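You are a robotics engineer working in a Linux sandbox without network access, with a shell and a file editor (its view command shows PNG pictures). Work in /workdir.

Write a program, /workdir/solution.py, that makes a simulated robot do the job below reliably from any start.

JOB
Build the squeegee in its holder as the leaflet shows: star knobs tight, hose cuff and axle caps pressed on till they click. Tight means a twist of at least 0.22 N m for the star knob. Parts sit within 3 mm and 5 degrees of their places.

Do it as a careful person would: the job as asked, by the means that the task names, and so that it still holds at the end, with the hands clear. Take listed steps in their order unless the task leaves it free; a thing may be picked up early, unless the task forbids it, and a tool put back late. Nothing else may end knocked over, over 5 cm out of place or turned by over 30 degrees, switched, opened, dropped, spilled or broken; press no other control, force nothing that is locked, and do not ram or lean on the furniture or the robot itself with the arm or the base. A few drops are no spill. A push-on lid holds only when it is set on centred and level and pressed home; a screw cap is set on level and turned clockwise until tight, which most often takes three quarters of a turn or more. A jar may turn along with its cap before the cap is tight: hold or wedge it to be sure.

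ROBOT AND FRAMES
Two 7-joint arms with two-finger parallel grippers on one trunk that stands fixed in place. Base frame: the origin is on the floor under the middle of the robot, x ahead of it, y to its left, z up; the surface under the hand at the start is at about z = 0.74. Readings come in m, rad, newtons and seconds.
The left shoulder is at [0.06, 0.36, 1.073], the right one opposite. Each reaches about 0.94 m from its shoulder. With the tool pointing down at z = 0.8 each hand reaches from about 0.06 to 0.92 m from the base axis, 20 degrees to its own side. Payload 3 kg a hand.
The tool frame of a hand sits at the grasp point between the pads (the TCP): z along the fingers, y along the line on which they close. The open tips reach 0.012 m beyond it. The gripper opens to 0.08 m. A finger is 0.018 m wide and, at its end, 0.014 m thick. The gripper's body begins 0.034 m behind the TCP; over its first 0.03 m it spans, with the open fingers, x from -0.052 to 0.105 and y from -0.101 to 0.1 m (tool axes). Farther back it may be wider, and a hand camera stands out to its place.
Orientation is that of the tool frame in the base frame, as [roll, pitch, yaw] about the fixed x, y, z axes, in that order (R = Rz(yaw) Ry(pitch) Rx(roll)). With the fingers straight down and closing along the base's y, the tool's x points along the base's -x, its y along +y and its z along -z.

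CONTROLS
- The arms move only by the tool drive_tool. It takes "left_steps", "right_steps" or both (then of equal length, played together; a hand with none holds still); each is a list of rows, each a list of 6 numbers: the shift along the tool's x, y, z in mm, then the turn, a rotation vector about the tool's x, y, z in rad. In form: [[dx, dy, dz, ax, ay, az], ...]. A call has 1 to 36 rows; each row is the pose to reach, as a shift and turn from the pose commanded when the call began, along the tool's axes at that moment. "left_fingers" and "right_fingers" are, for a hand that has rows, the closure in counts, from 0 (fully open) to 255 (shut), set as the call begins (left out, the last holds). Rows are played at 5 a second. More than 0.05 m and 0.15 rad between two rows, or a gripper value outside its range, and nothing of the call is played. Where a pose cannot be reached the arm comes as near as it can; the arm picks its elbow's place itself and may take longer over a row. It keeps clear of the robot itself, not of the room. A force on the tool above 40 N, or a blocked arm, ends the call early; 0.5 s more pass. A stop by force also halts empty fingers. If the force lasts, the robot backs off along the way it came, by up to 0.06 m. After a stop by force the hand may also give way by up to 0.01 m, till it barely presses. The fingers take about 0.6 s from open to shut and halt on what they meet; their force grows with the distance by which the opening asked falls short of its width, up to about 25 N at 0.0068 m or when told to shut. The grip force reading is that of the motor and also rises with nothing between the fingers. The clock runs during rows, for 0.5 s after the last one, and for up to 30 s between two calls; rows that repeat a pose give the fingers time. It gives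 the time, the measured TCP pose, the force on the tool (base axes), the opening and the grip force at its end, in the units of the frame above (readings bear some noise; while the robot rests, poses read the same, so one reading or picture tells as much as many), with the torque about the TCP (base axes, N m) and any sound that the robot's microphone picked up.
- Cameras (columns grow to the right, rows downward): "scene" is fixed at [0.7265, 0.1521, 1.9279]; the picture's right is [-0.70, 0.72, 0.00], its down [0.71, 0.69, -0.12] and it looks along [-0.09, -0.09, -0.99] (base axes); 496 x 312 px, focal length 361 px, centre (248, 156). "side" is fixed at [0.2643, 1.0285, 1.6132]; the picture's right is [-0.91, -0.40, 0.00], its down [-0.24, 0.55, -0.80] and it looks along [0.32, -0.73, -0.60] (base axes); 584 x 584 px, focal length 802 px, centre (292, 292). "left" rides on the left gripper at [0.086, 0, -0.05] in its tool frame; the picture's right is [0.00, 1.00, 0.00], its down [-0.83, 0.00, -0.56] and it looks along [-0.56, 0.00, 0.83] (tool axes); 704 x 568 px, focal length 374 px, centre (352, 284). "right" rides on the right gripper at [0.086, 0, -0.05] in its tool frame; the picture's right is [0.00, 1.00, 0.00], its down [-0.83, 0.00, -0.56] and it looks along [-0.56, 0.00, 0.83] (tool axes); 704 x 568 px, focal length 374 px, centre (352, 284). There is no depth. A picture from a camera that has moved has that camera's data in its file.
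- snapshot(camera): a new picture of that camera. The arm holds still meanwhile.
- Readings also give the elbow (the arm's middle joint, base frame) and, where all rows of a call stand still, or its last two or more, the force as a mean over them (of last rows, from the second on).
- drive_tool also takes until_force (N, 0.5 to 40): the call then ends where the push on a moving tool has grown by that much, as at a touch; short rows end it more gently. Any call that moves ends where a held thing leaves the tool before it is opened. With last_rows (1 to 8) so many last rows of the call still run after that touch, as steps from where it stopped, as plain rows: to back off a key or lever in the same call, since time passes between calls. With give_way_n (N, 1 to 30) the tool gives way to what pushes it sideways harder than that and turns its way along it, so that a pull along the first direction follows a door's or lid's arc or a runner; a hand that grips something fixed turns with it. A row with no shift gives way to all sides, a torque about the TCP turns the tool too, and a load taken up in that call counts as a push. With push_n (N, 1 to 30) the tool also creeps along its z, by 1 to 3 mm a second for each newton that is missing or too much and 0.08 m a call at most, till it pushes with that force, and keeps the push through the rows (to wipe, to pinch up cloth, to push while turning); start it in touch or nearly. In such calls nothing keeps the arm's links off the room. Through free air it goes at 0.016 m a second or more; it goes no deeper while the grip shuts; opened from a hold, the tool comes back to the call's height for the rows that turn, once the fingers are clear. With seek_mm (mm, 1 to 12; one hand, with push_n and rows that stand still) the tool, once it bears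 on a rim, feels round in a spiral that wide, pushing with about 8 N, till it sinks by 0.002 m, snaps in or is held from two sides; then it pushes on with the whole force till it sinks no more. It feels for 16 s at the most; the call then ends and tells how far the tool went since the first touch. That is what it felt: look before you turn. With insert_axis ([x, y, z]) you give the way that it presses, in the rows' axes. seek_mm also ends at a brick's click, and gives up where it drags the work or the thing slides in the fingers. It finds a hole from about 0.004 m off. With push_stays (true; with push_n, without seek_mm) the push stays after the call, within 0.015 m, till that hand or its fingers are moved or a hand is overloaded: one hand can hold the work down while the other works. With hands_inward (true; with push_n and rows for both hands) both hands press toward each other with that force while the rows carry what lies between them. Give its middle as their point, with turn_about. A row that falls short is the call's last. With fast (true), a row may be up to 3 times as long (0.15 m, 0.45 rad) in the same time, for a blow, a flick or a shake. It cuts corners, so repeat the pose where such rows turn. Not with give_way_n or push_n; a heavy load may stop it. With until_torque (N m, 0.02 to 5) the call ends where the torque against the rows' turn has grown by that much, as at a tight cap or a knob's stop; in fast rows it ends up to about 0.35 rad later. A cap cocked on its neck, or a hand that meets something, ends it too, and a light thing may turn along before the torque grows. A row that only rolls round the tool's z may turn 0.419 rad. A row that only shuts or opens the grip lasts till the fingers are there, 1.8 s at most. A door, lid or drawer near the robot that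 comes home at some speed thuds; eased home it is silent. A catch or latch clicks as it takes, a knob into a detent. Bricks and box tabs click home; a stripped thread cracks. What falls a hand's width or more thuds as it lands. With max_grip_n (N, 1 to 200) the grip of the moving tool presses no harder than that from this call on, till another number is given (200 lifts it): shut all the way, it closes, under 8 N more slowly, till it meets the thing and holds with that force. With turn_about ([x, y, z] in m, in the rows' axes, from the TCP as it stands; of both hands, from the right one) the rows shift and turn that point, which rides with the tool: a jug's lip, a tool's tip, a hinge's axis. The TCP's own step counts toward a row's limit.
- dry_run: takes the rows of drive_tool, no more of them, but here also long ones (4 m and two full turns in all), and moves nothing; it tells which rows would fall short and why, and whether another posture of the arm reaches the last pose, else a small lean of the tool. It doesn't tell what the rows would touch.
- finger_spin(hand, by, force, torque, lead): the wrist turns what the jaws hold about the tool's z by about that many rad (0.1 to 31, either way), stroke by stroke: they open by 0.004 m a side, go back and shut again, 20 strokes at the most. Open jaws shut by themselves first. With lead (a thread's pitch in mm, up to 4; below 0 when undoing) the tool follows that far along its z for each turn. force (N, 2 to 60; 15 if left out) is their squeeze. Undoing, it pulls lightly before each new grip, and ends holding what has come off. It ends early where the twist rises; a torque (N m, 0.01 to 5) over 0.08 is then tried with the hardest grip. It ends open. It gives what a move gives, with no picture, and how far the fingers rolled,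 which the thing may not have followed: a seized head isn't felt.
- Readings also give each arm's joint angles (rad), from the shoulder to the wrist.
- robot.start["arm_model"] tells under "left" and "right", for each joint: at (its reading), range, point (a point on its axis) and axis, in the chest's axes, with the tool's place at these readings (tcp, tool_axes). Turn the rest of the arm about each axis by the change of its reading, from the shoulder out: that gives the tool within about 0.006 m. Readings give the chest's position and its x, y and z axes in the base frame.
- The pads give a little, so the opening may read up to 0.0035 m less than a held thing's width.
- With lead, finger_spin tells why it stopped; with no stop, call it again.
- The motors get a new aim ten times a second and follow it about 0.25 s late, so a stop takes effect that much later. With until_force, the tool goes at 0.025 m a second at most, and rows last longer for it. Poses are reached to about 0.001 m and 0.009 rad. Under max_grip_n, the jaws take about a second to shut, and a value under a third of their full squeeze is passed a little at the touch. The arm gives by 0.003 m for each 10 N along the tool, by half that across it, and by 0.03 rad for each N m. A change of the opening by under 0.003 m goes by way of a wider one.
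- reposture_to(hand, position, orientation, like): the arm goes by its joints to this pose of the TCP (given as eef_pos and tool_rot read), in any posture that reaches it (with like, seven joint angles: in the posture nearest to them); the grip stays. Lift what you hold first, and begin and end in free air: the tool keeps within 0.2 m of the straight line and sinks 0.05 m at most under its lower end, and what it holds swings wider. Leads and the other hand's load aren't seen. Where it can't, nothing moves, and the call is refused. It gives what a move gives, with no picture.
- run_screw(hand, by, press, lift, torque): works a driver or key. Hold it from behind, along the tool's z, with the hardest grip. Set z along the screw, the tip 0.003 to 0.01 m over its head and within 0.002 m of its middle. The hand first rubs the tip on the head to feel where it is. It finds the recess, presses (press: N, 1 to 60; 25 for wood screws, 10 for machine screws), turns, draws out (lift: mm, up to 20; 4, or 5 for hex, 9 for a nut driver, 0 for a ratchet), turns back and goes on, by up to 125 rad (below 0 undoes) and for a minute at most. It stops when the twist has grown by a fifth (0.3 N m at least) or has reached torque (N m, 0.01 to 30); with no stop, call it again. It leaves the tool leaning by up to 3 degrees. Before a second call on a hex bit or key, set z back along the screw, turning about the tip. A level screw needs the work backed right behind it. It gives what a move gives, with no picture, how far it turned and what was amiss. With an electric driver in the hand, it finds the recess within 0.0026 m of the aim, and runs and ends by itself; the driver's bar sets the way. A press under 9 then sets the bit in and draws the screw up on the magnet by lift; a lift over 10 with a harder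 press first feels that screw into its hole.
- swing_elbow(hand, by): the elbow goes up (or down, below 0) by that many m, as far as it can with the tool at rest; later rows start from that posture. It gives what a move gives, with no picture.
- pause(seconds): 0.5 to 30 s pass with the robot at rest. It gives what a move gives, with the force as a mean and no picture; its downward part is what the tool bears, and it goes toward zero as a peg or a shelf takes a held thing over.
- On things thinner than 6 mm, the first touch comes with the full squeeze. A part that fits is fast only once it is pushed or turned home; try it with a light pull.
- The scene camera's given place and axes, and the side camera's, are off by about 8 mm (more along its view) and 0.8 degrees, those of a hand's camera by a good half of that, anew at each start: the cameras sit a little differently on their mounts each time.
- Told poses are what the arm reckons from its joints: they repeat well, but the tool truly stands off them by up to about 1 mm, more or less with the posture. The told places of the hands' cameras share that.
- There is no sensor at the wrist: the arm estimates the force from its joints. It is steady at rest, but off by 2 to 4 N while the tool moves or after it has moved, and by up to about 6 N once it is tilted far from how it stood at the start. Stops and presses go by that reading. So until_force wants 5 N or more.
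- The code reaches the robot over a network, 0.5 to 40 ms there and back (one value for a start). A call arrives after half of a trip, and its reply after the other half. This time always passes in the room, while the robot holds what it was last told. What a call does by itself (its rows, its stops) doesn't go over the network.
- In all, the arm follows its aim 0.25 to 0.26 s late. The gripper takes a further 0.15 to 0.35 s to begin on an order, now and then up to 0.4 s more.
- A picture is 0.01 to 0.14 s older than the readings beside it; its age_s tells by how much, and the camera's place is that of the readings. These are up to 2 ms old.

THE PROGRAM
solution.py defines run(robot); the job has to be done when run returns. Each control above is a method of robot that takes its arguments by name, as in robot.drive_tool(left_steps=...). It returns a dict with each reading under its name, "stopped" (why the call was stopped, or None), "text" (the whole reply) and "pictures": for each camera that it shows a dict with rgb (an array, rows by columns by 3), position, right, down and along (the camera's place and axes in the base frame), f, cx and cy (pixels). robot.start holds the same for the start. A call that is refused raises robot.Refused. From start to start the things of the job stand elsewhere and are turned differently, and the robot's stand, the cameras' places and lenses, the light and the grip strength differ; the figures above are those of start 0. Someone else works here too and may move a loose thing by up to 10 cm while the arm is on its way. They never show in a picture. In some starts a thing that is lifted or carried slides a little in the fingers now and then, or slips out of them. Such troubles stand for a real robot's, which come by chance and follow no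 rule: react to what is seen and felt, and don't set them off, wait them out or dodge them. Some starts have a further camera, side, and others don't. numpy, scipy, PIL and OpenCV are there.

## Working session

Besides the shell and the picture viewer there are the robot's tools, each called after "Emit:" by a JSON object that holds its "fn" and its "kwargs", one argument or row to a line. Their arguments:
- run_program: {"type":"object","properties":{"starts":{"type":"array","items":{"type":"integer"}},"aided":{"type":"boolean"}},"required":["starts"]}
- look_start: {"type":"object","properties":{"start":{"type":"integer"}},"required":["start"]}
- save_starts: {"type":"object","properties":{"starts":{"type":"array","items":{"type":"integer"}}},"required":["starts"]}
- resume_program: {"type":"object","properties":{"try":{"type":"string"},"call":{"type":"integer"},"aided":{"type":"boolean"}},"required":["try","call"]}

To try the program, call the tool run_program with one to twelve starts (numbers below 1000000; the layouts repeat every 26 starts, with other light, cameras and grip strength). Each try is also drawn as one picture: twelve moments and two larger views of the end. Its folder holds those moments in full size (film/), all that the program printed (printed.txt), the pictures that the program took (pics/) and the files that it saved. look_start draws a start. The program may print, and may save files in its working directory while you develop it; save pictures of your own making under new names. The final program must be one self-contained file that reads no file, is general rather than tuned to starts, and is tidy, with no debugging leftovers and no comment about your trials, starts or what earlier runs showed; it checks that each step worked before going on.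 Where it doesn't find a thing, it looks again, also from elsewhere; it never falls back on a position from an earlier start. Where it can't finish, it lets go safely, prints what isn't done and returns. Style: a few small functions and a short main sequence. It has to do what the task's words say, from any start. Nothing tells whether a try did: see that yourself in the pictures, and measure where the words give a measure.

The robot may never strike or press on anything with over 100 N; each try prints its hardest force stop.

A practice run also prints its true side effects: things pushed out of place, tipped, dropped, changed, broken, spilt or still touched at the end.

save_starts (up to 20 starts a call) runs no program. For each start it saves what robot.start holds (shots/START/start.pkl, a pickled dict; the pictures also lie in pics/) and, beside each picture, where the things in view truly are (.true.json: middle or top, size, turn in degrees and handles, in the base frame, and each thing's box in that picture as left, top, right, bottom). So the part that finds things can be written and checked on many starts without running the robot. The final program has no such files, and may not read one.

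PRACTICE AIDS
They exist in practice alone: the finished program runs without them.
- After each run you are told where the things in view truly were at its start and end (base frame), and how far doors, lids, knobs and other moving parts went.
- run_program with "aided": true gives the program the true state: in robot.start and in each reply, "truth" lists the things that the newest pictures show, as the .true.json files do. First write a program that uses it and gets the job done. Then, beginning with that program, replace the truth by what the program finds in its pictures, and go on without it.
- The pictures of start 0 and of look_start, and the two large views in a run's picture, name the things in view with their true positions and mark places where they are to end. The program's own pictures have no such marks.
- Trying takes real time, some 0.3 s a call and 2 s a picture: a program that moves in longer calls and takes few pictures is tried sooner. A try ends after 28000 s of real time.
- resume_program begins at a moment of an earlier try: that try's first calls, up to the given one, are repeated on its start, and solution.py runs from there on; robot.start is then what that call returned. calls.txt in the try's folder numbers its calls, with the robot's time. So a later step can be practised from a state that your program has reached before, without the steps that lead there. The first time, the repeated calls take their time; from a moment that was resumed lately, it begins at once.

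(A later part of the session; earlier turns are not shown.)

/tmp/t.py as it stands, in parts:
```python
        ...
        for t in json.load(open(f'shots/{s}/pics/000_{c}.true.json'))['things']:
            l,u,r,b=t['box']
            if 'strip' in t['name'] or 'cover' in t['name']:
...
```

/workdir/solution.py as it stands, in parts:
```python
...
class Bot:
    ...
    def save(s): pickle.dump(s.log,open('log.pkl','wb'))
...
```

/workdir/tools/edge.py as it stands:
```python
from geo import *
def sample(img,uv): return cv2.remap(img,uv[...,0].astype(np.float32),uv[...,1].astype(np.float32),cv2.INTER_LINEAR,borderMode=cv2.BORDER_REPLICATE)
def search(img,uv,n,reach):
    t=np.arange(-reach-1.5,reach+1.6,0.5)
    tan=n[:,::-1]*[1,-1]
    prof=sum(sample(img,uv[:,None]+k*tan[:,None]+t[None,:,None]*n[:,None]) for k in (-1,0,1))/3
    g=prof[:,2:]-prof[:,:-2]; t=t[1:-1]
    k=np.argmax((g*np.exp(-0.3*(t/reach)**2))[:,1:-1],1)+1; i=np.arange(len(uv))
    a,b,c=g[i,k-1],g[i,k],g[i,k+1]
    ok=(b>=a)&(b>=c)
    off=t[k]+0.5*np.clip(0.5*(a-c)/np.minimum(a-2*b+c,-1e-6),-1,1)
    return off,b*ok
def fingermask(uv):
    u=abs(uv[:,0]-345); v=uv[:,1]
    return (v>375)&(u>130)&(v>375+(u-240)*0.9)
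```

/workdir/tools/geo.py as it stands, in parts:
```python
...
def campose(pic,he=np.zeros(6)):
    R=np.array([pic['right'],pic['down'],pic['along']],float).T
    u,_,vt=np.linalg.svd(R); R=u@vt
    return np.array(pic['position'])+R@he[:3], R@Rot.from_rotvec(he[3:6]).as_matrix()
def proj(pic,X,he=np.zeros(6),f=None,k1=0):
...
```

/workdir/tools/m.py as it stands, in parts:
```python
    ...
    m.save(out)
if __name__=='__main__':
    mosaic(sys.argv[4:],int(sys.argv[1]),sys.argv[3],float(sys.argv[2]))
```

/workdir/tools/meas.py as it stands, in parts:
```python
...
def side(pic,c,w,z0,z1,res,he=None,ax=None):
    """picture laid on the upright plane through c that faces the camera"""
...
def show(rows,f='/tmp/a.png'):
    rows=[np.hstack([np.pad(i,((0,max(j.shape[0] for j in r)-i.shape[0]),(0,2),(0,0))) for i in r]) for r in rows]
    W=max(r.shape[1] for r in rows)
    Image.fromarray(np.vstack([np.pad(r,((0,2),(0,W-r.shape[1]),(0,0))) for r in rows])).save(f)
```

View /tmp/a.png

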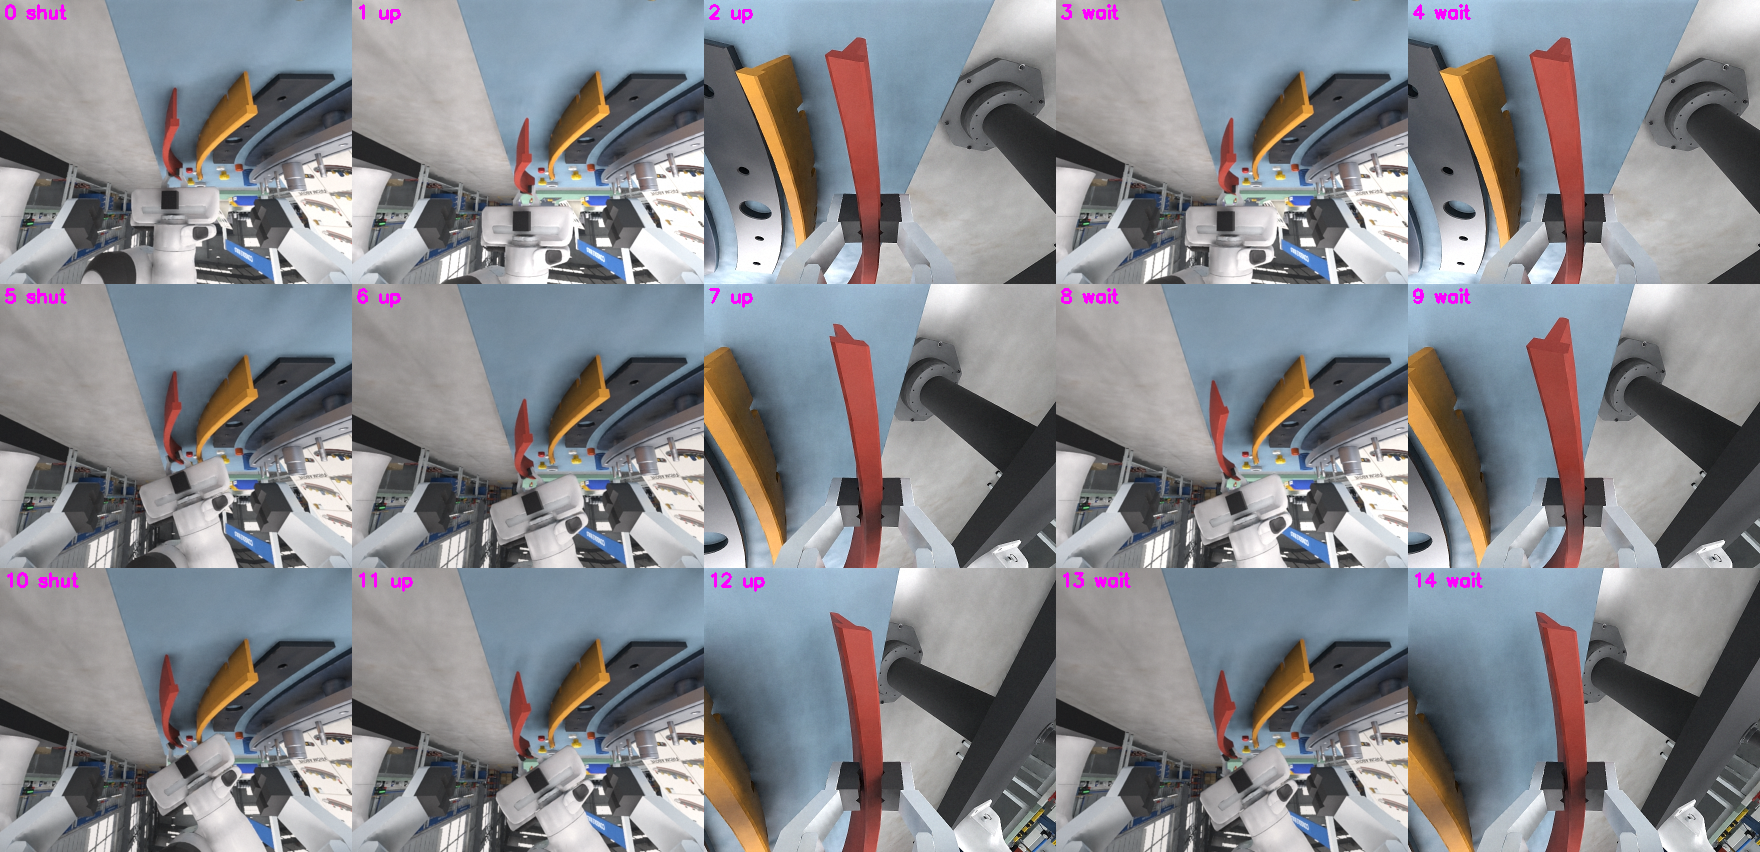

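```bash
cd /workdir; sed -i "s/            l,u,r,b=t\['box'\]/            if 'box' not in t: continue\n            l,u,r,b=t['box']/" /tmp/t.py; python3 /tmp/t.py
```

```text
table [[-0.4, -0.17, -0.1], [-0.09, 0.1, 0.21], [137.33, 164.33, 198.0]]
notched rubber strip 52 [132.  87.  37.] [[0.31, 0.41, 0.45], [-0.98, -0.87, -0.69], [68.61, 85.26, 137.13]]
plain rubber strip 52 [123.  52.  51.] [[0.71, 0.85, 0.93], [-0.13, -0.06, 0.01], [56.06, 74.76, 121.44]]
clamp cover 52 [76. 79. 85.] [[-0.08, -0.04, -0.02], [0.05, 0.09, 0.11], [62.95, 80.31, 90.53]]
thick washer 115 [234. 239. 247.] [[-0.06, -0.02, 0.02], [-0.04, 0.03, 0.07], [202.85, 240.29, 275.51]]
flanged bush 48 [114.  94.  42.] [[0.08, 0.21, 0.26], [-1.06, -0.81, -0.56], [73.4, 84.76, 110.18]]
bumper wheel 54 [208. 215. 227.] [[-0.06, -0.04, -0.02], [0.04, 0.05, 0.07], [164.6, 216.7, 230.62]]
neck seal 23 [ 75. 154. 112.] [[-0.82, -0.72, -0.68], [-0.36, -0.32, -0.29], [79.19, 114.61, 123.4]]
star knob 71 [230. 214.  78.] [[-0.03, 0.1, 0.19], [-1.52, -1.0, -0.61], [113.3, 176.07, 196.46]]
debris grid 29 [147.  68.  35.] [[0.64, 0.77, 0.97], [-1.06, -0.69, -0.37], [62.17, 84.3, 99.04]]/tmp/t.py:27: RuntimeWarning: invalid value encountered in divide
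  q=n[u:b,l:r].reshape(-1,3); d=np.linalg.norm(q/q.sum(1,keepdims=True)-np.array([135,163,188])/486,axis=1)
```

```bash
cd /workdir
cat > /tmp/t.py <<'E'
import sys; sys.path.insert(0,'tools')
from meas import *
L=pickle.load(open('runs/005_start0/log.pkl','rb'))
show([[side(L[16],[0.5,-0.12],0.11,0.98,1.09,0.0003,ax=[1,0]),side(L[17],[0.5,-0.12],0.11,0.98,1.09,0.0003,ax=[1,0])]])
E
python3 /tmp/t.py
```

```text
(no output)
```

View /tmp/a.png

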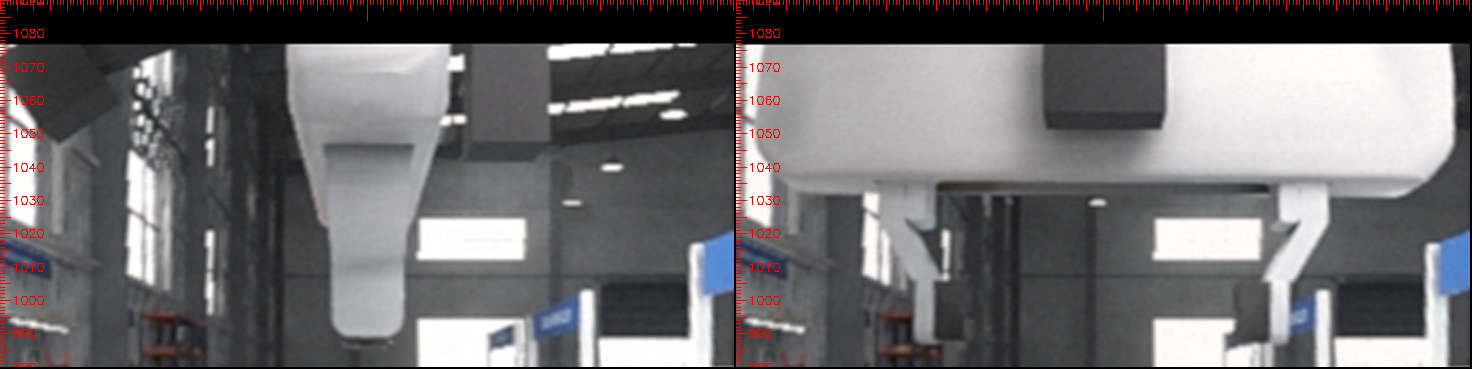

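```bash
cd /workdir
mkdir -p src; cat > src/10_geometry.py <<'E'
"""Builds the squeegee in its holder, step by step as the leaflet shows.

Each hand first calibrates its camera on the slots of the squeegee body. Each part is then
found by its colour, measured by fitting its outline, measured again in the fingers, set on
with a guarded move and checked. The tool leans away from the shoulder to gain reach.
Lengths are in metres and angles in radians; a pose is a 4 x 4 matrix in the base frame.
"""
from dataclasses import dataclass, field

import cv2
import numpy as np
from scipy.optimize import least_squares
from scipy.spatial.transform import Rotation

TABLE = 0.74
PLATE = 0.052               # top of the body over the bench
ARC = 0.6                   # radius of the body, the strips and the cover
SLOT_OFFSET, SLOT_HALF_WIDTH, SLOT_END = 0.022, 0.0032, 0.1727
STUDS, AXLES = (0.135, 0.06, -0.06, -0.135), (0.205, -0.205)
STUD_TOP, AXLE_TOP, NECK_TOP = 0.0345, 0.0315, 0.047     # over the top of the body
WRIST_REACH = 0.713
TRAVEL = 0.93               # height of the TCP between places


class Setback(Exception):
    """A step did not go as planned."""


# ---------------------------------------------------------------- poses

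def shift(x=0.0, y=0.0, z=0.0):
    pose = np.eye(4)
    pose[:3, 3] = x, y, z
    return pose


def turn(x=0.0, y=0.0, z=0.0):
    pose = np.eye(4)
    pose[:3, :3] = Rotation.from_rotvec([x, y, z]).as_matrix()
    return pose


def twist(step):
    return shift(*step[:3]) @ turn(*step[3:])


def untwist(pose):
    return np.r_[pose[:3, 3], Rotation.from_matrix(pose[:3, :3]).as_rotvec()]


def apply(pose, points):
    return np.asarray(points) @ pose[:3, :3].T + pose[:3, 3]


inv = np.linalg.inv
DOWN = np.diag([-1.0, 1.0, -1.0, 1.0])


def tool(position, yaw, lean=0.0, roll=0.0):
    """A tool pose. At yaw 0 the camera is on the robot's side; a lean lifts the camera."""
    return shift(*position) @ turn(z=yaw) @ turn(y=lean) @ turn(x=roll) @ DOWN


def raised(pose, by):
    return shift(z=by) @ pose


def at_height(pose, z):
    return raised(pose, z - pose[2, 3])


def heading(pose):
    return np.arctan2(pose[1, 0], pose[0, 0])


def distance(a, b):
    return np.linalg.norm(a[:3, 3] - b[:3, 3])


def sag(y):
    """How far the arc runs ahead of its middle at y."""
    return ARC - np.sqrt(ARC ** 2 - np.square(y))


def on_arc(y, z=0.0, x=0.0):
    return shift(sag(y) + x, y, z)


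# ---------------------------------------------------------------- parts

def ring(radius, z, count=32, lobes=0.0):
    angle = np.linspace(0, 2 * np.pi, count, endpoint=False)
    radius = radius + lobes * np.cos(5 * angle)
    return np.c_[radius * np.cos(angle), radius * np.sin(angle), np.full(count, z)]


def turned(*profile):
    """Convex pieces of a turned part, from (radius, height) pairs in millimetres."""
    rings = [ring(r / 1000, z / 1000) for r, z in profile]
    return [np.vstack(pair) for pair in zip(rings, rings[1:])]


def swept(half_length, *sections):
    """Convex pieces of an arc, from cross-sections of (half width, height) in millimetres."""
    pieces, stations = [], np.linspace(-half_length, half_length, 19)
    for section in sections:
        cuts = [[(sag(y) + side * w / 1000, y, z / 1000) for w, z in section for side in (-1, 1)]
                for y in stations]
        pieces += [np.array(a + b) for a, b in zip(cuts, cuts[1:])]
    return pieces


def star():
    """Convex pieces of the star knob: its hub and the wedges of its five-lobed head."""
    low, high = ring(0.0155, 0.0135, 40, 0.002), ring(0.0155, 0.025, 40, 0.002)
    wedges = [np.array([low[i - 1], low[i], high[i - 1], high[i], (0, 0, 0.0135), (0, 0, 0.026)])
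              for i in range(40)]
    return wedges + turned((10, 0), (10, 14))


@dataclass(eq=False)
class Kind:
    name: str
    pieces: list
    contrast: tuple         # weights of R, G and B in which the part outshines its background
    hue: tuple              # log(R/G) and log(B/G) under the bench's white balance
    brightness: tuple = (25, 400)
    hue_spread: float = 0.3
    rims: list = field(default_factory=list)    # dark holes in the top, as (x, y, z, radius)
    grip_width: float = 0.0
    grip_height: float = 0.001                  # of the fingertips over the part's foot
    squeeze: float = 200

    def __post_init__(self):
        corners = np.vstack(self.pieces)
        self.height = corners[:, 2].max()
        self.radius = np.linalg.norm(corners[:, :2], axis=1).max()


WARM, WHITE = (1, 0, -1), (1, 0, 0)
STRIP = swept(0.17, [(1.4, 0), (2.2, 1), (2.2, 40)], [(4.8, 40), (4.8, 48.2), (4, 49)])
PLAIN = Kind("plain rubber strip", STRIP, (1, -1, 0), (0.85, -0.05), grip_width=0.0096)
NOTCHED = Kind("notched rubber strip", STRIP, (0, 1, -1), (0.41, -0.87), grip_width=0.0096)
COVER = Kind("clamp cover", swept(0.168, [(27.5, 0), (27.5, 9)]), (0, 0, -1), (-0.04, 0.09),
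             (40, 125), 0.12, grip_width=0.055)
WASHER = Kind("thick washer", turned((12, 0), (12, 8)), WHITE, (-0.02, 0.03), (175, 400), 0.11,
              grip_width=0.024)
KNOB = Kind("star knob", star(), WARM, (0.08, -1.15), (70, 400), 0.7, grip_width=0.032,
            grip_height=0.011)
GRID = Kind("debris grid", turned((11, 0), (11, 18)), WARM, (0.8, -0.75), hue_spread=0.42,
            grip_width=0.022, grip_height=0.008)
SEAL = Kind("neck seal", turned((22.5, 0), (22.5, 8)), (-1, 2, -1), (-0.72, -0.32),
            grip_width=0.045, squeeze=5)
CUFF = Kind("hose cuff", turned((19, 0), (19, 15), (18, 16), (18, 55)), (-1.4, 0, 1),
            (-0.7, 0.55), hue_spread=0.35, grip_width=0.036, grip_height=0.033)
BUSH = Kind("flanged bush", turned((12, 0), (12, 3), (8, 3), (8, 21)), WARM, (0.21, -0.85),
            hue_spread=0.55, grip_width=0.016, grip_height=0.005)
WHEEL = Kind("bumper wheel", turned((25.5, 0), (27, 1.5), (27, 15.5), (25.5, 17)), WHITE,
             (-0.03, 0.04), (160, 400), 0.11, rims=[(0, 0, 0.017, 0.0168)], grip_width=0.054,
             grip_height=0.006)
CAP = Kind("axle cap", turned((11, 0), (11, 13), (7, 15)), (1, -1, 0), (1.2, -0.03),
           hue_spread=0.45, grip_width=0.022, grip_height=0.003)
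ROUND = (WASHER, KNOB, GRID, SEAL, CUFF, BUSH, WHEEL, CAP)
E
cat > src/20_hand.py <<'E'


# ---------------------------------------------------------------- moving

class Hand:
    """One arm with its gripper and camera. Both hands share one dict of readings."""

    def __init__(self, robot, name, readings):
        self.robot, self.name, self.readings = robot, name, readings
        self.side = 1 if name == "left" else -1
        model = robot.start["arm_model"][name]
        self.shoulder = np.add(readings["chest position"], model["point"][0])
        self.aim = self.pose
        self.mount = np.zeros(6)        # true place of the camera, from its told place
        self.body = None                # the squeegee body as this hand sees it
        self.gain = bench_gain(robot.start["pictures"][name])

    def read(self, what):
        return np.array(self.readings[f"{self.name}_{what}"])

    @property
    def pose(self):
        pose = shift(*self.read("eef_pos"))
        pose[:3, :3] = Rotation.from_euler("xyz", self.read("tool_rot")).as_matrix()
        return pose

    @property
    def width(self):
        return float(self.read("gripper_width"))

    def bearing(self, position):
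        return np.arctan2(position[1] - self.shoulder[1], position[0] - self.shoulder[0])

    def facing(self, position):
        """The yaw that puts the camera on the far side of the hand."""
        return self.bearing(position) - self.side * np.pi

    def angles(self, pose):
        """Position, tilt vector and yaw of a tool pose, the yaw within the wrist's travel."""
        axis = np.cross([0, 0, -1], pose[:3, 2])
        sine = np.linalg.norm(axis)
        tilt = axis * np.arctan2(sine, -pose[2, 2]) / max(sine, 1e-12)
        middle = self.bearing(pose[:3, 3]) - self.side * 0.8
        yaw = heading(turn(*-tilt) @ pose @ DOWN)
        return np.r_[pose[:3, 3], tilt, middle + (yaw - middle + np.pi) % (2 * np.pi) - np.pi]

    def reaches(self, *poses):
        for pose in poses:
            span = self.shoulder - apply(pose, [0, 0, -0.207])
            along = span @ pose[:3, 2]
            across = np.linalg.norm(span - along * pose[:3, 2]) - 0.088
            wrist = self.side * (self.angles(pose)[6] - self.bearing(pose[:3, 3]))
            if np.hypot(along, across) > WRIST_REACH or not -3.52 < wrist < 1.9:
                return False
        return True

    def leaning(self, position, least=0.3):
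        """The pose at this position that faces away from the shoulder and is within reach."""
        poses = [tool(position, self.facing(position), lean) for lean in np.arange(least, 0.9, 0.02)]
        return next((pose for pose in poses if self.reaches(pose)), poses[-1])

    def play(self, poses, width=None, **options):
        """Plays one row for each pose. Returns why the call ended early, or None."""
        rows = [untwist(inv(self.aim) @ pose) * [1000, 1000, 1000, 1, 1, 1] for pose in poses]
        options[self.name + "_steps"] = np.round(rows, 5).tolist()
        if width is not None:
            options[self.name + "_fingers"] = int(np.clip(round(255 * (1 - width / 0.08)), 0, 255))
        reply = self.robot.drive_tool(**options)
        self.readings.update(reply)
        short = "out of reach" if "out of reach" in reply["text"] else None
        ended = reply["stopped"] or short
        self.aim = self.pose if ended else poses[-1]
        return ended

    def path(self, goals, pace):
        poses, start = [], self.angles(self.aim)
        for goal in map(self.angles, goals):
            step = goal - start
            swing = np.linalg.norm(step[3:6]) + abs(step[6])
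            count = int(max(np.linalg.norm(step[:3]) / pace, swing / 0.14)) + 1
            for q in np.linspace(start, goal, count + 1)[1:]:
                poses.append(shift(*q[:3]) @ turn(*q[3:6]) @ turn(z=q[6]) @ DOWN)
            start = goal
        return poses

    def go(self, *goals, width=None, pace=0.045, settle=2):
        """Moves through free air by way of the goals."""
        poses = self.path(goals, pace)
        poses += poses[-1:] * settle
        while poses:
            swings = [np.linalg.norm(untwist(inv(self.aim) @ pose)[3:]) for pose in poses[:36]]
            count = next((i for i, swing in enumerate(swings) if swing > 2.8), len(swings))
            ended = self.play(poses[:count], width)
            if ended:
                raise Setback(f"the {self.name} hand was stopped: {ended}")
            poses, width = poses[count:], None
        if settle and distance(self.pose, self.aim) > 0.001:
            self.aim = self.pose

    def trim(self, goal):
        """Moves to the goal and takes up what the arm leaves of the way."""
        self.go(goal)
        miss = untwist(inv(self.pose) @ goal)
        if np.linalg.norm(miss[:3]) > 0.0004 or np.linalg.norm(miss[3:]) > 0.004:
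            self.play([self.aim @ twist(miss)] * 2)

    def travel(self, goal, width=None, height=TRAVEL, pace=0.045):
        """Goes up, across and down to the goal."""
        up = at_height(self.aim, max(height, self.aim[2, 3]))
        self.go(up, at_height(goal, max(height, goal[2, 3])), goal, width=width, pace=pace)

    def feel(self, by, force=6):
        """Goes straight down. Returns whether it met something on the way."""
        return bool(self.play(self.path([raised(self.aim, -by)], 0.005), until_force=force))

    def grip(self, width, squeeze=200):
        self.play([self.aim], width, max_grip_n=squeeze)

    def look(self):
        return View(self.robot.snapshot(camera=self.name)["pictures"][self.name], self)

    def park(self):
        rest = np.r_[self.shoulder[:2] + [0.45, self.side * 0.1], 1.02]
        if distance(self.aim, shift(*rest)) > 0.01:
            self.travel(tool(rest, -self.side * 2.6, 0.2))
E
cat > src/30_vision.py <<'E'


# ---------------------------------------------------------------- seeing

BENCH = np.array([135.0, 163.0, 188.0], np.float32)


def sample(image, pixels):
    pixels = pixels.astype(np.float32)
    return cv2.remap(image, pixels[..., 0], pixels[..., 1], cv2.INTER_LINEAR,
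                     borderMode=cv2.BORDER_REPLICATE)


def hues(rgb):
    light = np.log(rgb + 4)
    return light[..., [0, 2]] - light[..., 1:2]


def bench_gain(picture):
    """Gains of R, G and B that give the bench its usual colour in this camera."""
    view = View(picture)
    patch, seen = view.from_above(view.rgb, TABLE, (0.78, picture["position"][1]), (0.17, 0.2), 0.004)
    return BENCH / np.median(patch[seen], axis=0)


def finger_pieces(width):
    """Convex pieces of both fingers in the tool frame."""
    tip = [(x, y, z) for x in (-0.0095, 0.0095) for y in (0, 0.0135) for z in (-0.006, 0.012)]
    shank = [(x, y, z) for x in (-0.0105, 0.0105)
             for y, z in ((0.008, -0.006), (0.0135, -0.006), (0.027, -0.022), (0.01, -0.036), (0.027, -0.036))]
    return [(np.array(piece) + [0, width / 2, 0]) * [1, side, 1] for piece in (tip, shank) for side in (-1, 1)]


class View:
    """A picture with its camera; that of a hand is white balanced and knows what is hidden."""

    def __init__(self, picture, hand=None):
        self.rgb = picture["rgb"].astype(np.float32)
        self.told = shift(*picture["position"])
        axes = np.array([picture["right"], picture["down"], picture["along"]]).T
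        self.told[:3, :3] = Rotation.from_matrix(axes).as_matrix()
        self.focal, self.centre = picture["f"], np.array([picture["cx"], picture["cy"]]) - 0.5
        self.mount = hand.mount if hand else np.zeros(6)
        self.open = np.pad(np.ones(np.subtract(self.rgb.shape[:2], 6), np.uint8), 3)
        if hand:
            self.tcp = hand.pose
            self.rgb *= hand.gain
            self.expose()
            self.hide(finger_pieces(hand.width), self.tcp, 3 if hand.mount.any() else 25)

    def expose(self):
        coarse = cv2.blur(self.rgb, (5, 5))[::5, ::5]
        bench = coarse[np.linalg.norm(hues(coarse) - hues(BENCH), axis=-1) < 0.05]
        if len(bench) > 300:
            self.rgb *= BENCH[1] / np.percentile(bench[:, 1], 65)

    @property
    def camera(self):
        return self.told @ twist(self.mount)

    def project(self, points, camera=None):
        local = apply(inv(self.camera if camera is None else camera), points)
        return local[..., :2] / np.maximum(local[..., 2:], 0.01) * self.focal + self.centre

    def ground(self, pixel, z):
        """The point at height z that is seen at this pixel."""
        camera = self.camera
        ray = camera[:3, :3] @ np.r_[(np.asarray(pixel) - self.centre) / self.focal, 1]
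        return camera[:3, 3] + ray * (z - camera[2, 3]) / min(ray[2], -1e-6)

    def shows(self, pixels):
        return sample(self.open, pixels[None])[0] > 0

    def hulls(self, pieces, pose):
        """The outline in the picture of each piece, as its corners and their pixels."""
        pixels = np.split(self.project(apply(pose, np.vstack(pieces))), np.cumsum([len(p) for p in pieces]))
        for corners, spots in zip(pieces, pixels):
            order = cv2.convexHull(spots.astype(np.float32), returnPoints=False)[:, 0]
            yield corners[order], spots[order]

    def paint(self, pieces, pose):
        mask = np.zeros_like(self.open)
        for _, spots in self.hulls(pieces, pose):
            cv2.fillConvexPoly(mask, np.round(spots * 16).astype(np.int32), 1, shift=4)
        return mask

    def hide(self, pieces, pose, margin=4):
        self.open[cv2.dilate(self.paint(pieces, pose), np.ones((2 * margin + 1,) * 2)) > 0] = 0

    def channel(self, weights):
        return cv2.GaussianBlur(self.rgb @ np.float32(weights), (0, 0), 0.8)

    def coloured(self, kind):
        """Mask of the pixels that have the colour of this kind of part."""
        rgb = cv2.GaussianBlur(self.rgb, (0, 0), 0.8)
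        light = rgb.mean(axis=-1)
        near = np.linalg.norm(hues(rgb) - kind.hue, axis=-1) < kind.hue_spread
        return (near & (light > kind.brightness[0]) & (light < kind.brightness[1])).astype(np.uint8) & self.open

    def from_above(self, image, z, middle, half, step):
        """The image laid on the plane at height z (rows along x), and where it is seen."""
        x, y = (m + np.arange(-round(h / step), round(h / step) + 1) * step for m, h in zip(middle, half))
        pixels = self.project(np.stack(np.broadcast_arrays(x[:, None], y[None], z), axis=-1))
        return sample(image, pixels), sample(self.open, pixels) > 0


def find_edges(image, pixels, normals, reach):
    """The steepest fall of the image along each normal: its offset in pixels and its steepness."""
    offsets = np.arange(-reach - 1, reach + 1.1, 0.5)
    lines = pixels[:, None] + offsets[:, None] * normals[:, None]
    along = (normals[:, ::-1] * [1, -1])[:, None]
    profile = sum(sample(image, lines + k * along) for k in (-1, 0, 1)) / 3
    fall, offsets = profile[:, :-2] - profile[:, 2:], offsets[1:-1]
    best = np.argmax((fall * np.exp(-0.5 * (offsets / reach) ** 2))[:, 1:-1], axis=1) + 1
    before, peak, after = (fall[np.arange(len(best)), best + k] for k in (-1, 0, 1))
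    nudge = (before - after) / np.minimum(before - 2 * peak + after, -1e-6) / 4
    return offsets[best] + np.clip(nudge, -0.5, 0.5), np.where(peak >= np.maximum(before, after), peak, 0)


def image_normals(view, pose, points, outward):
    """Normals in the picture of level edges with these outward directions."""
    pixels = view.project(apply(pose, points))
    along = view.project(apply(pose, points + 1e-4 * np.cross(outward, [0, 0, 1]))) - pixels
    out = view.project(apply(pose, points + 1e-4 * outward)) - pixels
    normals = along[:, ::-1] * [1, -1] / np.linalg.norm(along, axis=1, keepdims=True)
    return normals * np.sign(np.sum(normals * out, axis=1, keepdims=True))


def outline(view, kind, pose):
    """Points on the visible outline of a part, with their outward normals in the picture."""
    corners, spots = zip(*view.hulls(kind.pieces, pose))
    start, end = np.vstack(corners), np.vstack([np.roll(c, -1, axis=0) for c in corners])
    sides = np.vstack([np.roll(s, -1, axis=0) - s for s in spots])
    lengths = np.linalg.norm(sides, axis=1) + 1e-9
    counts = np.clip(np.ceil(lengths / 5), 1, 12).astype(int)
    index = np.repeat(np.arange(len(counts)), counts)
    share = (np.arange(len(index)) - (np.cumsum(counts) - counts)[index] + 0.5) / counts[index]
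    points = start[index] + share[:, None] * (end - start)[index]
    normals = (sides[:, ::-1] * [1, -1] / lengths[:, None])[index]
    pixels = view.project(apply(pose, points))
    outer = sample(view.paint(kind.pieces, pose) * 255, (pixels + 1.6 * normals)[None])[0] < 100
    points, normals = points[outer], normals[outer]
    for x, y, z, radius in kind.rims:
        rim = ring(radius, z) + [x, y, 0]
        points = np.vstack([points, rim])
        normals = np.vstack([normals, image_normals(view, pose, rim, -ring(1, 0))])
    return points, normals


def slot_edges(view, _, pose):
    """Points on the edges of the body's slots, with normals toward the dark side."""
    points, outward = [], []
    y, across = np.linspace(-0.168, 0.168, 70), np.linspace(-0.0018, 0.0018, 6)
    for slot in (-SLOT_OFFSET, SLOT_OFFSET):
        for side in (-1, 1):
            points += [np.c_[sag(y) + slot + side * SLOT_HALF_WIDTH, y, 0 * y],
                       np.c_[sag(SLOT_END) + slot + across, side * SLOT_END + 0 * across, 0 * across]]
            outward += [-side * np.c_[1 + 0 * y, -y / ARC, 0 * y], np.tile([0, -side, 0], (len(across), 1))]
    points = np.vstack(points)
    return points, image_normals(view, pose, points, np.vstack(outward))


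def match_edges(view, image, kind, pose, reach, edges):
    """Model points, their normals, the pixels where edges were found, and which count."""
    points, normals = edges(view, kind, pose)
    pixels = view.project(apply(pose, points))
    shown = view.shows(pixels)
    if shown.sum() < 12:
        raise Setback("a part is out of sight")
    points, normals, pixels = points[shown], normals[shown], pixels[shown]
    offsets, steepness = find_edges(image, pixels, normals, reach)
    return points, normals, pixels + offsets[:, None] * normals, steepness > max(4, 0.15 * np.percentile(steepness, 80))


def fit(view, kind, pose, spread, frame=None, reaches=(8, 4, 2), edges=outline):
    """Fits a pose to the edges in a view; spread says how free it is along the frame's axes.

    Returns the pose and the share of the outline that lies on an edge of the picture.
    """
    image = view.channel(kind.contrast if kind else (1 / 3, 1 / 3, 1 / 3))
    frame = pose if frame is None else frame
    spread, local, step = np.array(spread), inv(frame) @ pose, np.zeros(6)
    for reach in reaches:
        points, normals, found, clear = match_edges(view, image, kind, pose, reach, edges)

        def misses(trial):
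            spots = view.project(apply(frame @ twist(trial * spread) @ local, points))
            return np.sum((spots - found) * normals, axis=1)

        slopes = np.array([misses(step + d) - misses(step - d) for d in 1e-3 * np.eye(6)]).T / 2e-3
        for _ in range(4):
            miss = misses(step)
            weighted = slopes.T * clear / (1 + (miss / (0.25 * reach + 0.2)) ** 2)
            step = step - np.linalg.solve(weighted @ slopes + np.eye(6), weighted @ miss + step)
        pose = frame @ twist(step * spread) @ local
    return pose, np.mean(clear & (abs(misses(step)) < 1.3))


def match_arc(view, image, z, bands):
    """The pose on the plane at z where the image is high along bands of (x, half width, half length, value)."""
    step, middle, half = 0.002, np.array([0.74, 0.0]), np.array([0.34, 0.65])
    plan, seen = view.from_above(image, z, middle, half, step)
    plan[~seen] = np.median(plan[seen])
    grid = np.stack(np.meshgrid(np.arange(-70, 71), np.arange(-125, 126), [0], indexing="ij"), axis=-1)[:, :, 0] * step
    best = (-np.inf, None)
    for yaw in np.arange(-0.4, 0.41, 0.02):
        x, y, _ = apply(turn(z=-yaw), grid).transpose(2, 0, 1)
        pattern = np.zeros(x.shape, np.float32)
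        for offset, half_width, half_length, value in bands:
            pattern[(abs(x - sag(y) - offset) < half_width) & (abs(y) < half_length)] = value
        pattern[pattern < 0] *= pattern[pattern > 0].sum() / -pattern[pattern < 0].sum()
        scores = cv2.filter2D(plan, -1, pattern / pattern[pattern > 0].sum(), borderType=cv2.BORDER_REPLICATE)
        cell = np.unravel_index(np.argmax(scores), scores.shape)
        if scores[cell] > best[0]:
            best = (scores[cell], shift(*(middle - half + np.array(cell) * step), z) @ turn(z=yaw))
    return best[1]


LEVEL = (0.02, 0.02, 0.0003, 0, 0, 0.2)     # spread of a part that stands on the bench


def find_body(view):
    bands = [(0, 0.042, 0.24, -1), (0, 0.03, 0.222, 1),
             (-SLOT_OFFSET, 0.003, SLOT_END, -4), (SLOT_OFFSET, 0.003, SLOT_END, -4)]
    guess = match_arc(view, view.channel(WHITE), TABLE + PLATE, bands)
    return fit(view, None, guess, (0.02, 0.02, 0.01, 0.01, 0.01, 0.1), reaches=(6, 4, 3, 2), edges=slot_edges)


def calibrate(hand, views):
    """Finds the camera's true mount and the body's pose from several views of the slots."""
    fits = [find_body(view) for view in views]
    sightings = [(view, match_edges(view, view.channel((1 / 3,) * 3), None, pose, 2, slot_edges))
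                 for view, (pose, support) in zip(views, fits) if support > 0.4]
    if len(sightings) < 3:
        raise Setback("the body was not seen clearly")
    rough = max(fits, key=lambda result: result[1])[0]
    rough = shift(*rough[:2, 3], TABLE + PLATE) @ turn(z=heading(rough))
    spread = np.r_[[0.005] * 3, [0.008] * 3, 0.02, 0.02, 0.002, 1e-5, 1e-5, 0.05, [0.0003] * 3 * len(sightings)]

    def misses(trial):
        mount, offset, *errors = np.split(trial * spread, [6, *range(12, len(spread), 3)])
        result = [trial]
        for (view, (points, normals, found, clear)), error in zip(sightings, errors):
            spots = view.project(apply(rough @ twist(offset), points) + error, view.told @ twist(mount))
            result.append(np.sum((spots - found) * normals, axis=1)[clear])
        return np.concatenate(result)

    solution = least_squares(misses, np.zeros(len(spread)), loss="soft_l1").x * spread
    hand.mount, hand.body = solution[:6], rough @ twist(solution[6:12])
E
cat > src/40_survey.py <<'E'


# ---------------------------------------------------------------- finding things

def overlook(hand, spot, yaw, pitch, span):
    """The tool pose from which the camera looks at a spot from this far away."""
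    pose = tool((0, 0, 0), yaw, pitch)
    sight = apply(pose, [0.086, 0, -0.05]) + span * apply(pose, [-0.38, 0, 0.925])
    return shift(*(np.asarray(spot) - sight)) @ pose


def learn_body(hand):
    """Looks at the body from several sides to calibrate the hand's camera."""
    side, spot = hand.side, np.array([0.8, 0.0, TABLE + PLATE])
    hand.travel(overlook(hand, spot + [0, side * 0.08, 0], -side * np.pi, 0.4, 0.3), width=0.08)
    views = [hand.look()]
    body, _ = find_body(views[0])
    for y, yaw, lean, height in ((0.12, np.pi, 0.45, 0.085), (0.12, np.pi / 2, 0, 0.1), (0.05, 0, -0.3, 0.12)):
        pose = tool(apply(body, [-0.02, side * y, height]), -side * yaw, lean)
        while not hand.reaches(pose):
            pose = shift(-0.01, side * 0.003) @ pose
        hand.go(pose, settle=3)
        views.append(hand.look())
    calibrate(hand, views)
    return views
E
cat > dev/debug.py <<'E'


# ======== dev hooks
import pickle, time, traceback
np.set_printoptions(precision=4, suppress=True, linewidth=200)
LOG = []; EVENTS = []; VERBOSE = [False]; HANDS = {}
def note(*a):
    t = HANDS['left'].readings['t'] if HANDS else 0
    line = f"[{t:.0f} c{CALLS[0]} v{len(LOG)-1}] " + ' '.join(str(x) for x in a); EVENTS.append(line)
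    with open('trace.txt', 'a') as f: f.write(line + '\n')
CALLS = [0]
def mm(p): return np.round(untwist(p) * 1000, 1).tolist()
_init = Hand.__init__
def _i(self, robot, name, readings):
    _init(self, robot, name, readings); HANDS[name] = self
Hand.__init__ = _i
def _look(self):
    CALLS[0] += 1
    pic = self.robot.snapshot(camera=self.name)["pictures"][self.name]
    v = View(pic, self); v.index = len(LOG)
    import inspect
    LOG.append(dict({k: x for k, x in pic.items() if k != 'rgb'}, jpg=cv2.imencode('.png', pic['rgb'])[1] if SAVE_PICS else None, cam=self.name, tcp=self.pose, width=self.width, gain=self.gain, mount=self.mount, body=self.body, fits=[], tag=inspect.stack()[1].function, t=self.readings['t']))
    return v
SAVE_PICS = False
Hand.look = _look
_fit = fit
def fit(view, kind, pose, *a, **k):
    r = _fit(view, kind, pose, *a, **k)
    if hasattr(view, 'index'):
        LOG[view.index]['fits'].append((kind.name if kind else 'body', pose, r[0], r[1]))
        note('  fit', kind.name if kind else 'body', 'sup %.2f' % r[1], 'at', np.round(r[0][:3, 3], 4).tolist(), 'moved', mm(inv(pose) @ r[0]))
    return r
_play = Hand.play
def _p(self, poses, width=None, **o):
    CALLS[0] += 1
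    import inspect
    e = _play(self, poses, width, **dict(o))
    r = self.readings
    extra = ' | '.join(l for l in r['text'].split('\n') if not l.startswith(('t:', 'left_', 'right_', 'chest', 'left j', 'right j')))
    who = '>'.join(f.function for f in inspect.stack()[1:4][::-1])
    note(self.name[0], who, len(poses), 'w>%.4f' % width if width is not None else '', o or '', 'p', self.read('eef_pos').tolist(), 'miss', np.round((self.pose[:3, 3] - poses[-1][:3, 3]) * 1000, 1).tolist(), 'F', self.read('ft_force').tolist(), 'T', self.read('ft_torque').tolist(), 'w', self.width, float(self.read('grip_force')), extra)
    return e
Hand.play = _p
def dump():
    pickle.dump(LOG, open('log.pkl', 'wb'))
_run = run
def run(robot):
    t0 = time.time()
    try: _run(robot)
    except Exception: 
        note(traceback.format_exc()); print(traceback.format_exc()[-600:])
    dump(); print('real s', round(time.time() - t0), 'cpu', round(time.process_time()))
E
cat > dev/t1.py <<'E'


def run(robot):
    readings = dict(robot.start)
    hands = [Hand(robot, n, readings) for n in ("left", "right")]
    hands[1].park()
    for hand in hands:
        learn_body(hand)
        print(hand.name, np.round(hand.mount * 1000, 1), mm(hand.body))
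        for y in (0.2, 0.45):
            hand.travel(overlook(hand, (0.77, hand.side * y + hand.body[1, 3] * 0.7, TABLE), -hand.side * np.pi, 0.4, 0.34))
            hand.look()
        hand.park()
E
cat > build.sh <<'E'
#!/bin/bash
cd /workdir
if [ "$1" = final ]; then cat src/*.py > solution.py
elif [ -z "$1" ]; then cat src/*.py dev/debug.py > solution.py
else cat src/*.py "$@" dev/debug.py > solution.py; fi
python3 -m py_compile solution.py
E
chmod +x build.sh; ./build.sh dev/t1.py
cat > tools/off.py <<'E'
"""offline access to the program's code and to the views of a run"""
import glob,pickle,sys,os,json
from PIL import Image
exec(''.join(open(f).read() for f in sorted(glob.glob('/workdir/src/*.py'))))
np.set_printoptions(precision=4,suppress=True,linewidth=200)
KINDS={k.name:k for k in (PLAIN,NOTCHED,COVER)+ROUND}
def mm(p): return np.round(untwist(p)*1000,1).tolist()
class Fake: pass
def rundir(r):
    r=str(r)
    return r if os.path.isdir(r) and '/' in r else sorted(glob.glob(f'/workdir/runs/{int(r):03d}_*'))[0]
def load(r):
    d=rundir(r); log=pickle.load(open(d+'/log.pkl','rb'))
    files=[f for f in sorted(glob.glob(d+'/pics/*.png'),key=lambda f:int(os.path.basename(f).split('_')[0])) if not os.path.basename(f).startswith('000') and f.endswith(('left.png','right.png'))]
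    files=files[len(files)-len(log):]
    for e,f in zip(log,files): e['file']=f
    return log
def view_of(e,mount=None):
    h=Fake(); h.mount=e['mount'] if mount is None else mount; h.pose=e['tcp']; h.width=e['width']; h.gain=e['gain']
    return View(dict(e,rgb=np.array(Image.open(e['file']).convert('RGB'))),h)
def draw(v,fits,zoom=1.0,crop=None):
    im=np.clip(v.rgb,0,255).astype(np.uint8)
    M=np.array([[zoom,0,0],[0,zoom,0]],float); size=(int(704*zoom),int(568*zoom))
    if crop is not None: M[:,2]=crop[2]/2-zoom*np.array(crop[:2]); size=(crop[2],crop[2])
    im=cv2.warpAffine(im,M,size,flags=cv2.INTER_CUBIC) if zoom>=1 or crop is not None else cv2.resize(im,size,interpolation=cv2.INTER_AREA)
    for name,pose in fits:
        k=KINDS.get(name); p,n=(outline if k else slot_edges)(v,k,pose); uv=v.project(apply(pose,p)); uv=uv[v.shows(uv)]
        for q in np.round(uv@M[:,:2].T+M[:,2]).astype(int):
            if 0<=q[0]<size[0]-1 and 0<=q[1]<size[1]-1: im[q[1]:q[1]+1+(zoom>=.7),q[0]:q[0]+1+(zoom>=.7)]=(255,0,255) if k else (0,255,0)
    return im
def tile(ims,cols,f='/tmp/a.png'):
    ims=list(ims)
    while len(ims)%cols: ims.append(ims[0]*0)
    Image.fromarray(np.vstack([np.hstack(ims[i:i+cols]) for i in range(0,len(ims),cols)])).save(f)
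if __name__=='__main__':
    log=load(sys.argv[1]); cols=int(sys.argv[2]); zoom=float(sys.argv[3]); idx=[]
    for a in sys.argv[4:]: idx+=list(range(*map(int,a.split(':')))) if ':' in a else [int(a)]
    ims=[]
    for i in idx or range(len(log)):
        if i>=len(log): break
        e=log[i]; v=view_of(e); last={}
        for n,_,p,s in e['fits']: last[n]=p
        crop=None
        if zoom>1.5:
            ps=[(n,p) for n,p in last.items() if n!='body']
            crop=(*(v.project(apply(ps[-1][1],[0,0,KINDS[ps[-1][0]].height/2])) if ps else (352,400)),int(os.environ.get('SZ',360)))
        im=draw(v,last.items(),zoom,crop); cv2.putText(im,f"{i} {e['tag']}",(4,16),0,0.5,(255,0,255),2); ims.append(im)
    tile(ims,cols)
E
```

```text
(no output)
```

Emit:
{"fn": "run_program", "kwargs": {
  "starts": [0,13]
}}

```text
start 0: the program ran to its end; ended at 64 s after 30 calls; force stops 0; side effects: none; picture: runs/007_start0/film.png
truly, at the start (base frame, m): notched rubber strip middle [0.657, -0.05, 0.764], turned -90.0 degrees; plain rubber strip middle [0.597, -0.077, 0.764], turned -86.0 degrees; clamp cover middle [0.72, -0.05, 0.744], turned -90.0 degrees; thick washer middle [0.884, 0.318, 0.744], turned 49.0 degrees; thick washer middle [0.691, 0.377, 0.744], turned 38.0 degrees; thick washer middle [0.739, -0.286, 0.744], turned 111.0 degrees; thick washer middle [0.674, -0.349, 0.744], turned 84.0 degrees; flanged bush middle [0.67, 0.206, 0.75], turned 164.0 degrees; bumper wheel middle [0.689, 0.285, 0.748], turned 15.0 degrees; flanged bush middle [0.69, -0.4, 0.75], turned 142.0 degrees; bumper wheel middle [0.717, -0.593, 0.748], turned -27.0 degrees; neck seal middle [0.623, 0.431, 0.744], turned 15.0 degrees; debris grid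 middle [0.785, -0.259, 0.749], turned 41.0 degrees; star knob middle [0.721, 0.207, 0.753], turned -178.0 degrees; star knob middle [0.889, 0.221, 0.753], turned 33.0 degrees; star knob middle [0.765, -0.351, 0.753], turned -51.0 degrees
truly, at the end (base frame, m): notched rubber strip middle [0.657, -0.05, 0.764], turned -90.0 degrees; plain rubber strip middle [0.597, -0.077, 0.764], turned -86.0 degrees; clamp cover middle [0.72, -0.05, 0.744], turned -90.0 degrees; thick washer middle [0.884, 0.318, 0.744], turned 49.0 degrees; thick washer middle [0.691, 0.377, 0.744], turned 38.0 degrees; thick washer middle [0.739, -0.286, 0.744], turned 111.0 degrees; thick washer middle [0.674, -0.349, 0.744], turned 84.0 degrees; flanged bush middle [0.67, 0.206, 0.75], turned 164.0 degrees; bumper wheel middle [0.689, 0.285, 0.748], turned 15.0 degrees; flanged bush middle [0.69, -0.4, 0.75], turned 142.0 degrees; bumper wheel middle [0.717, -0.593, 0.748], turned -27.0 degrees; neck seal middle [0.623, 0.431, 0.744], turned 15.0 degrees; debris grid middle [0.785, -0.259, 0.749], turned 41.0 degrees; star knob middle [0.721, 0.207, 0.753], turned -178.0 degrees; star knob middle [0.889, 0.221, 0.753], turned 33.0 degrees; star knob middle [0.765, -0.351, 0.753], turned -51.0 degrees
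left [-1.2  1.9  1.1 -5.6  8.3 -3.2] [804.2, -50.1, 790.5, 0.0, -0.0, -2.2]
right [ 4.9  4.1  0.9 -2.3 -4.6  2. ] [804.6, -50.0, 791.6, -0.0, 0.0, -5.2]
real s 76 cpu 4

start 13: the program ran to its end; ended at 64 s after 30 calls; force stops 0; side effects: none; picture: runs/007_start13/film.png
truly, at the start (base frame, m): notched rubber strip middle [0.707, 0.0, 0.764], turned -90.0 degrees; plain rubber strip middle [0.662, 0.0, 0.764], turned -90.0 degrees; clamp cover middle [0.788, 0.011, 0.744], turned -94.0 degrees; thick washer middle [0.847, 0.213, 0.744], turned 169.0 degrees; thick washer middle [0.727, 0.393, 0.744], turned -31.0 degrees; thick washer middle [0.866, -0.272, 0.744], turned -151.0 degrees; thick washer middle [0.827, -0.414, 0.744], turned 71.0 degrees; flanged bush middle [0.827, 0.449, 0.75], turned -114.0 degrees; bumper wheel middle [0.735, 0.265, 0.748], turned 138.0 degrees; flanged bush middle [0.696, -0.413, 0.75], turned -80.0 degrees; bumper wheel middle [0.779, -0.312, 0.748], turned -148.0 degrees; neck seal middle [0.834, 0.361, 0.744], turned 57.0 degrees; debris grid middle [0.648, -0.255, 0.749], turned 101.0 degrees; star knob middle [0.729, 0.45, 0.753], turned -43.0 degrees; star knob middle [0.653, 0.216, 0.753], turned -104.0 degrees; star knob middle [0.766, -0.204, 0.753], turned 102.0 degrees
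truly, at the end (base frame, m): notched rubber strip middle [0.707, 0.0, 0.764], turned -90.0 degrees; plain rubber strip middle [0.662, 0.0, 0.764], turned -90.0 degrees; clamp cover middle [0.788, 0.011, 0.744], turned -94.0 degrees; thick washer middle [0.847, 0.213, 0.744], turned 169.0 degrees; thick washer middle [0.727, 0.393, 0.744], turned -31.0 degrees; thick washer middle [0.866, -0.272, 0.744], turned -151.0 degrees; thick washer middle [0.827, -0.414, 0.744], turned 71.0 degrees; flanged bush middle [0.827, 0.449, 0.75], turned -114.0 degrees; bumper wheel middle [0.735, 0.265, 0.748], turned 138.0 degrees; flanged bush middle [0.696, -0.413, 0.75], turned -80.0 degrees; bumper wheel middle [0.779, -0.312, 0.748], turned -148.0 degrees; neck seal middle [0.834, 0.361, 0.744], turned 57.0 degrees; debris grid middle [0.648, -0.255, 0.749], turned 101.0 degrees; star knob middle [0.729, 0.45, 0.753], turned -43.0 degrees; star knob middle [0.653, 0.216, 0.753], turned -104.0 degrees; star knob middle [0.766, -0.204, 0.753], turned 102.0 degrees
left [ 2.  -3.3 -1.7 -3.7 -4.5 11.1] [854.6, 0.4, 790.6, 0.0, 0.0, -8.0]
right [ 3.4  6.7 -0.6  3.2  7.2 -1.8] [855.2, 1.9, 792.5, 0.0, 0.0, 4.0]
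real s 68 cpu 4
```

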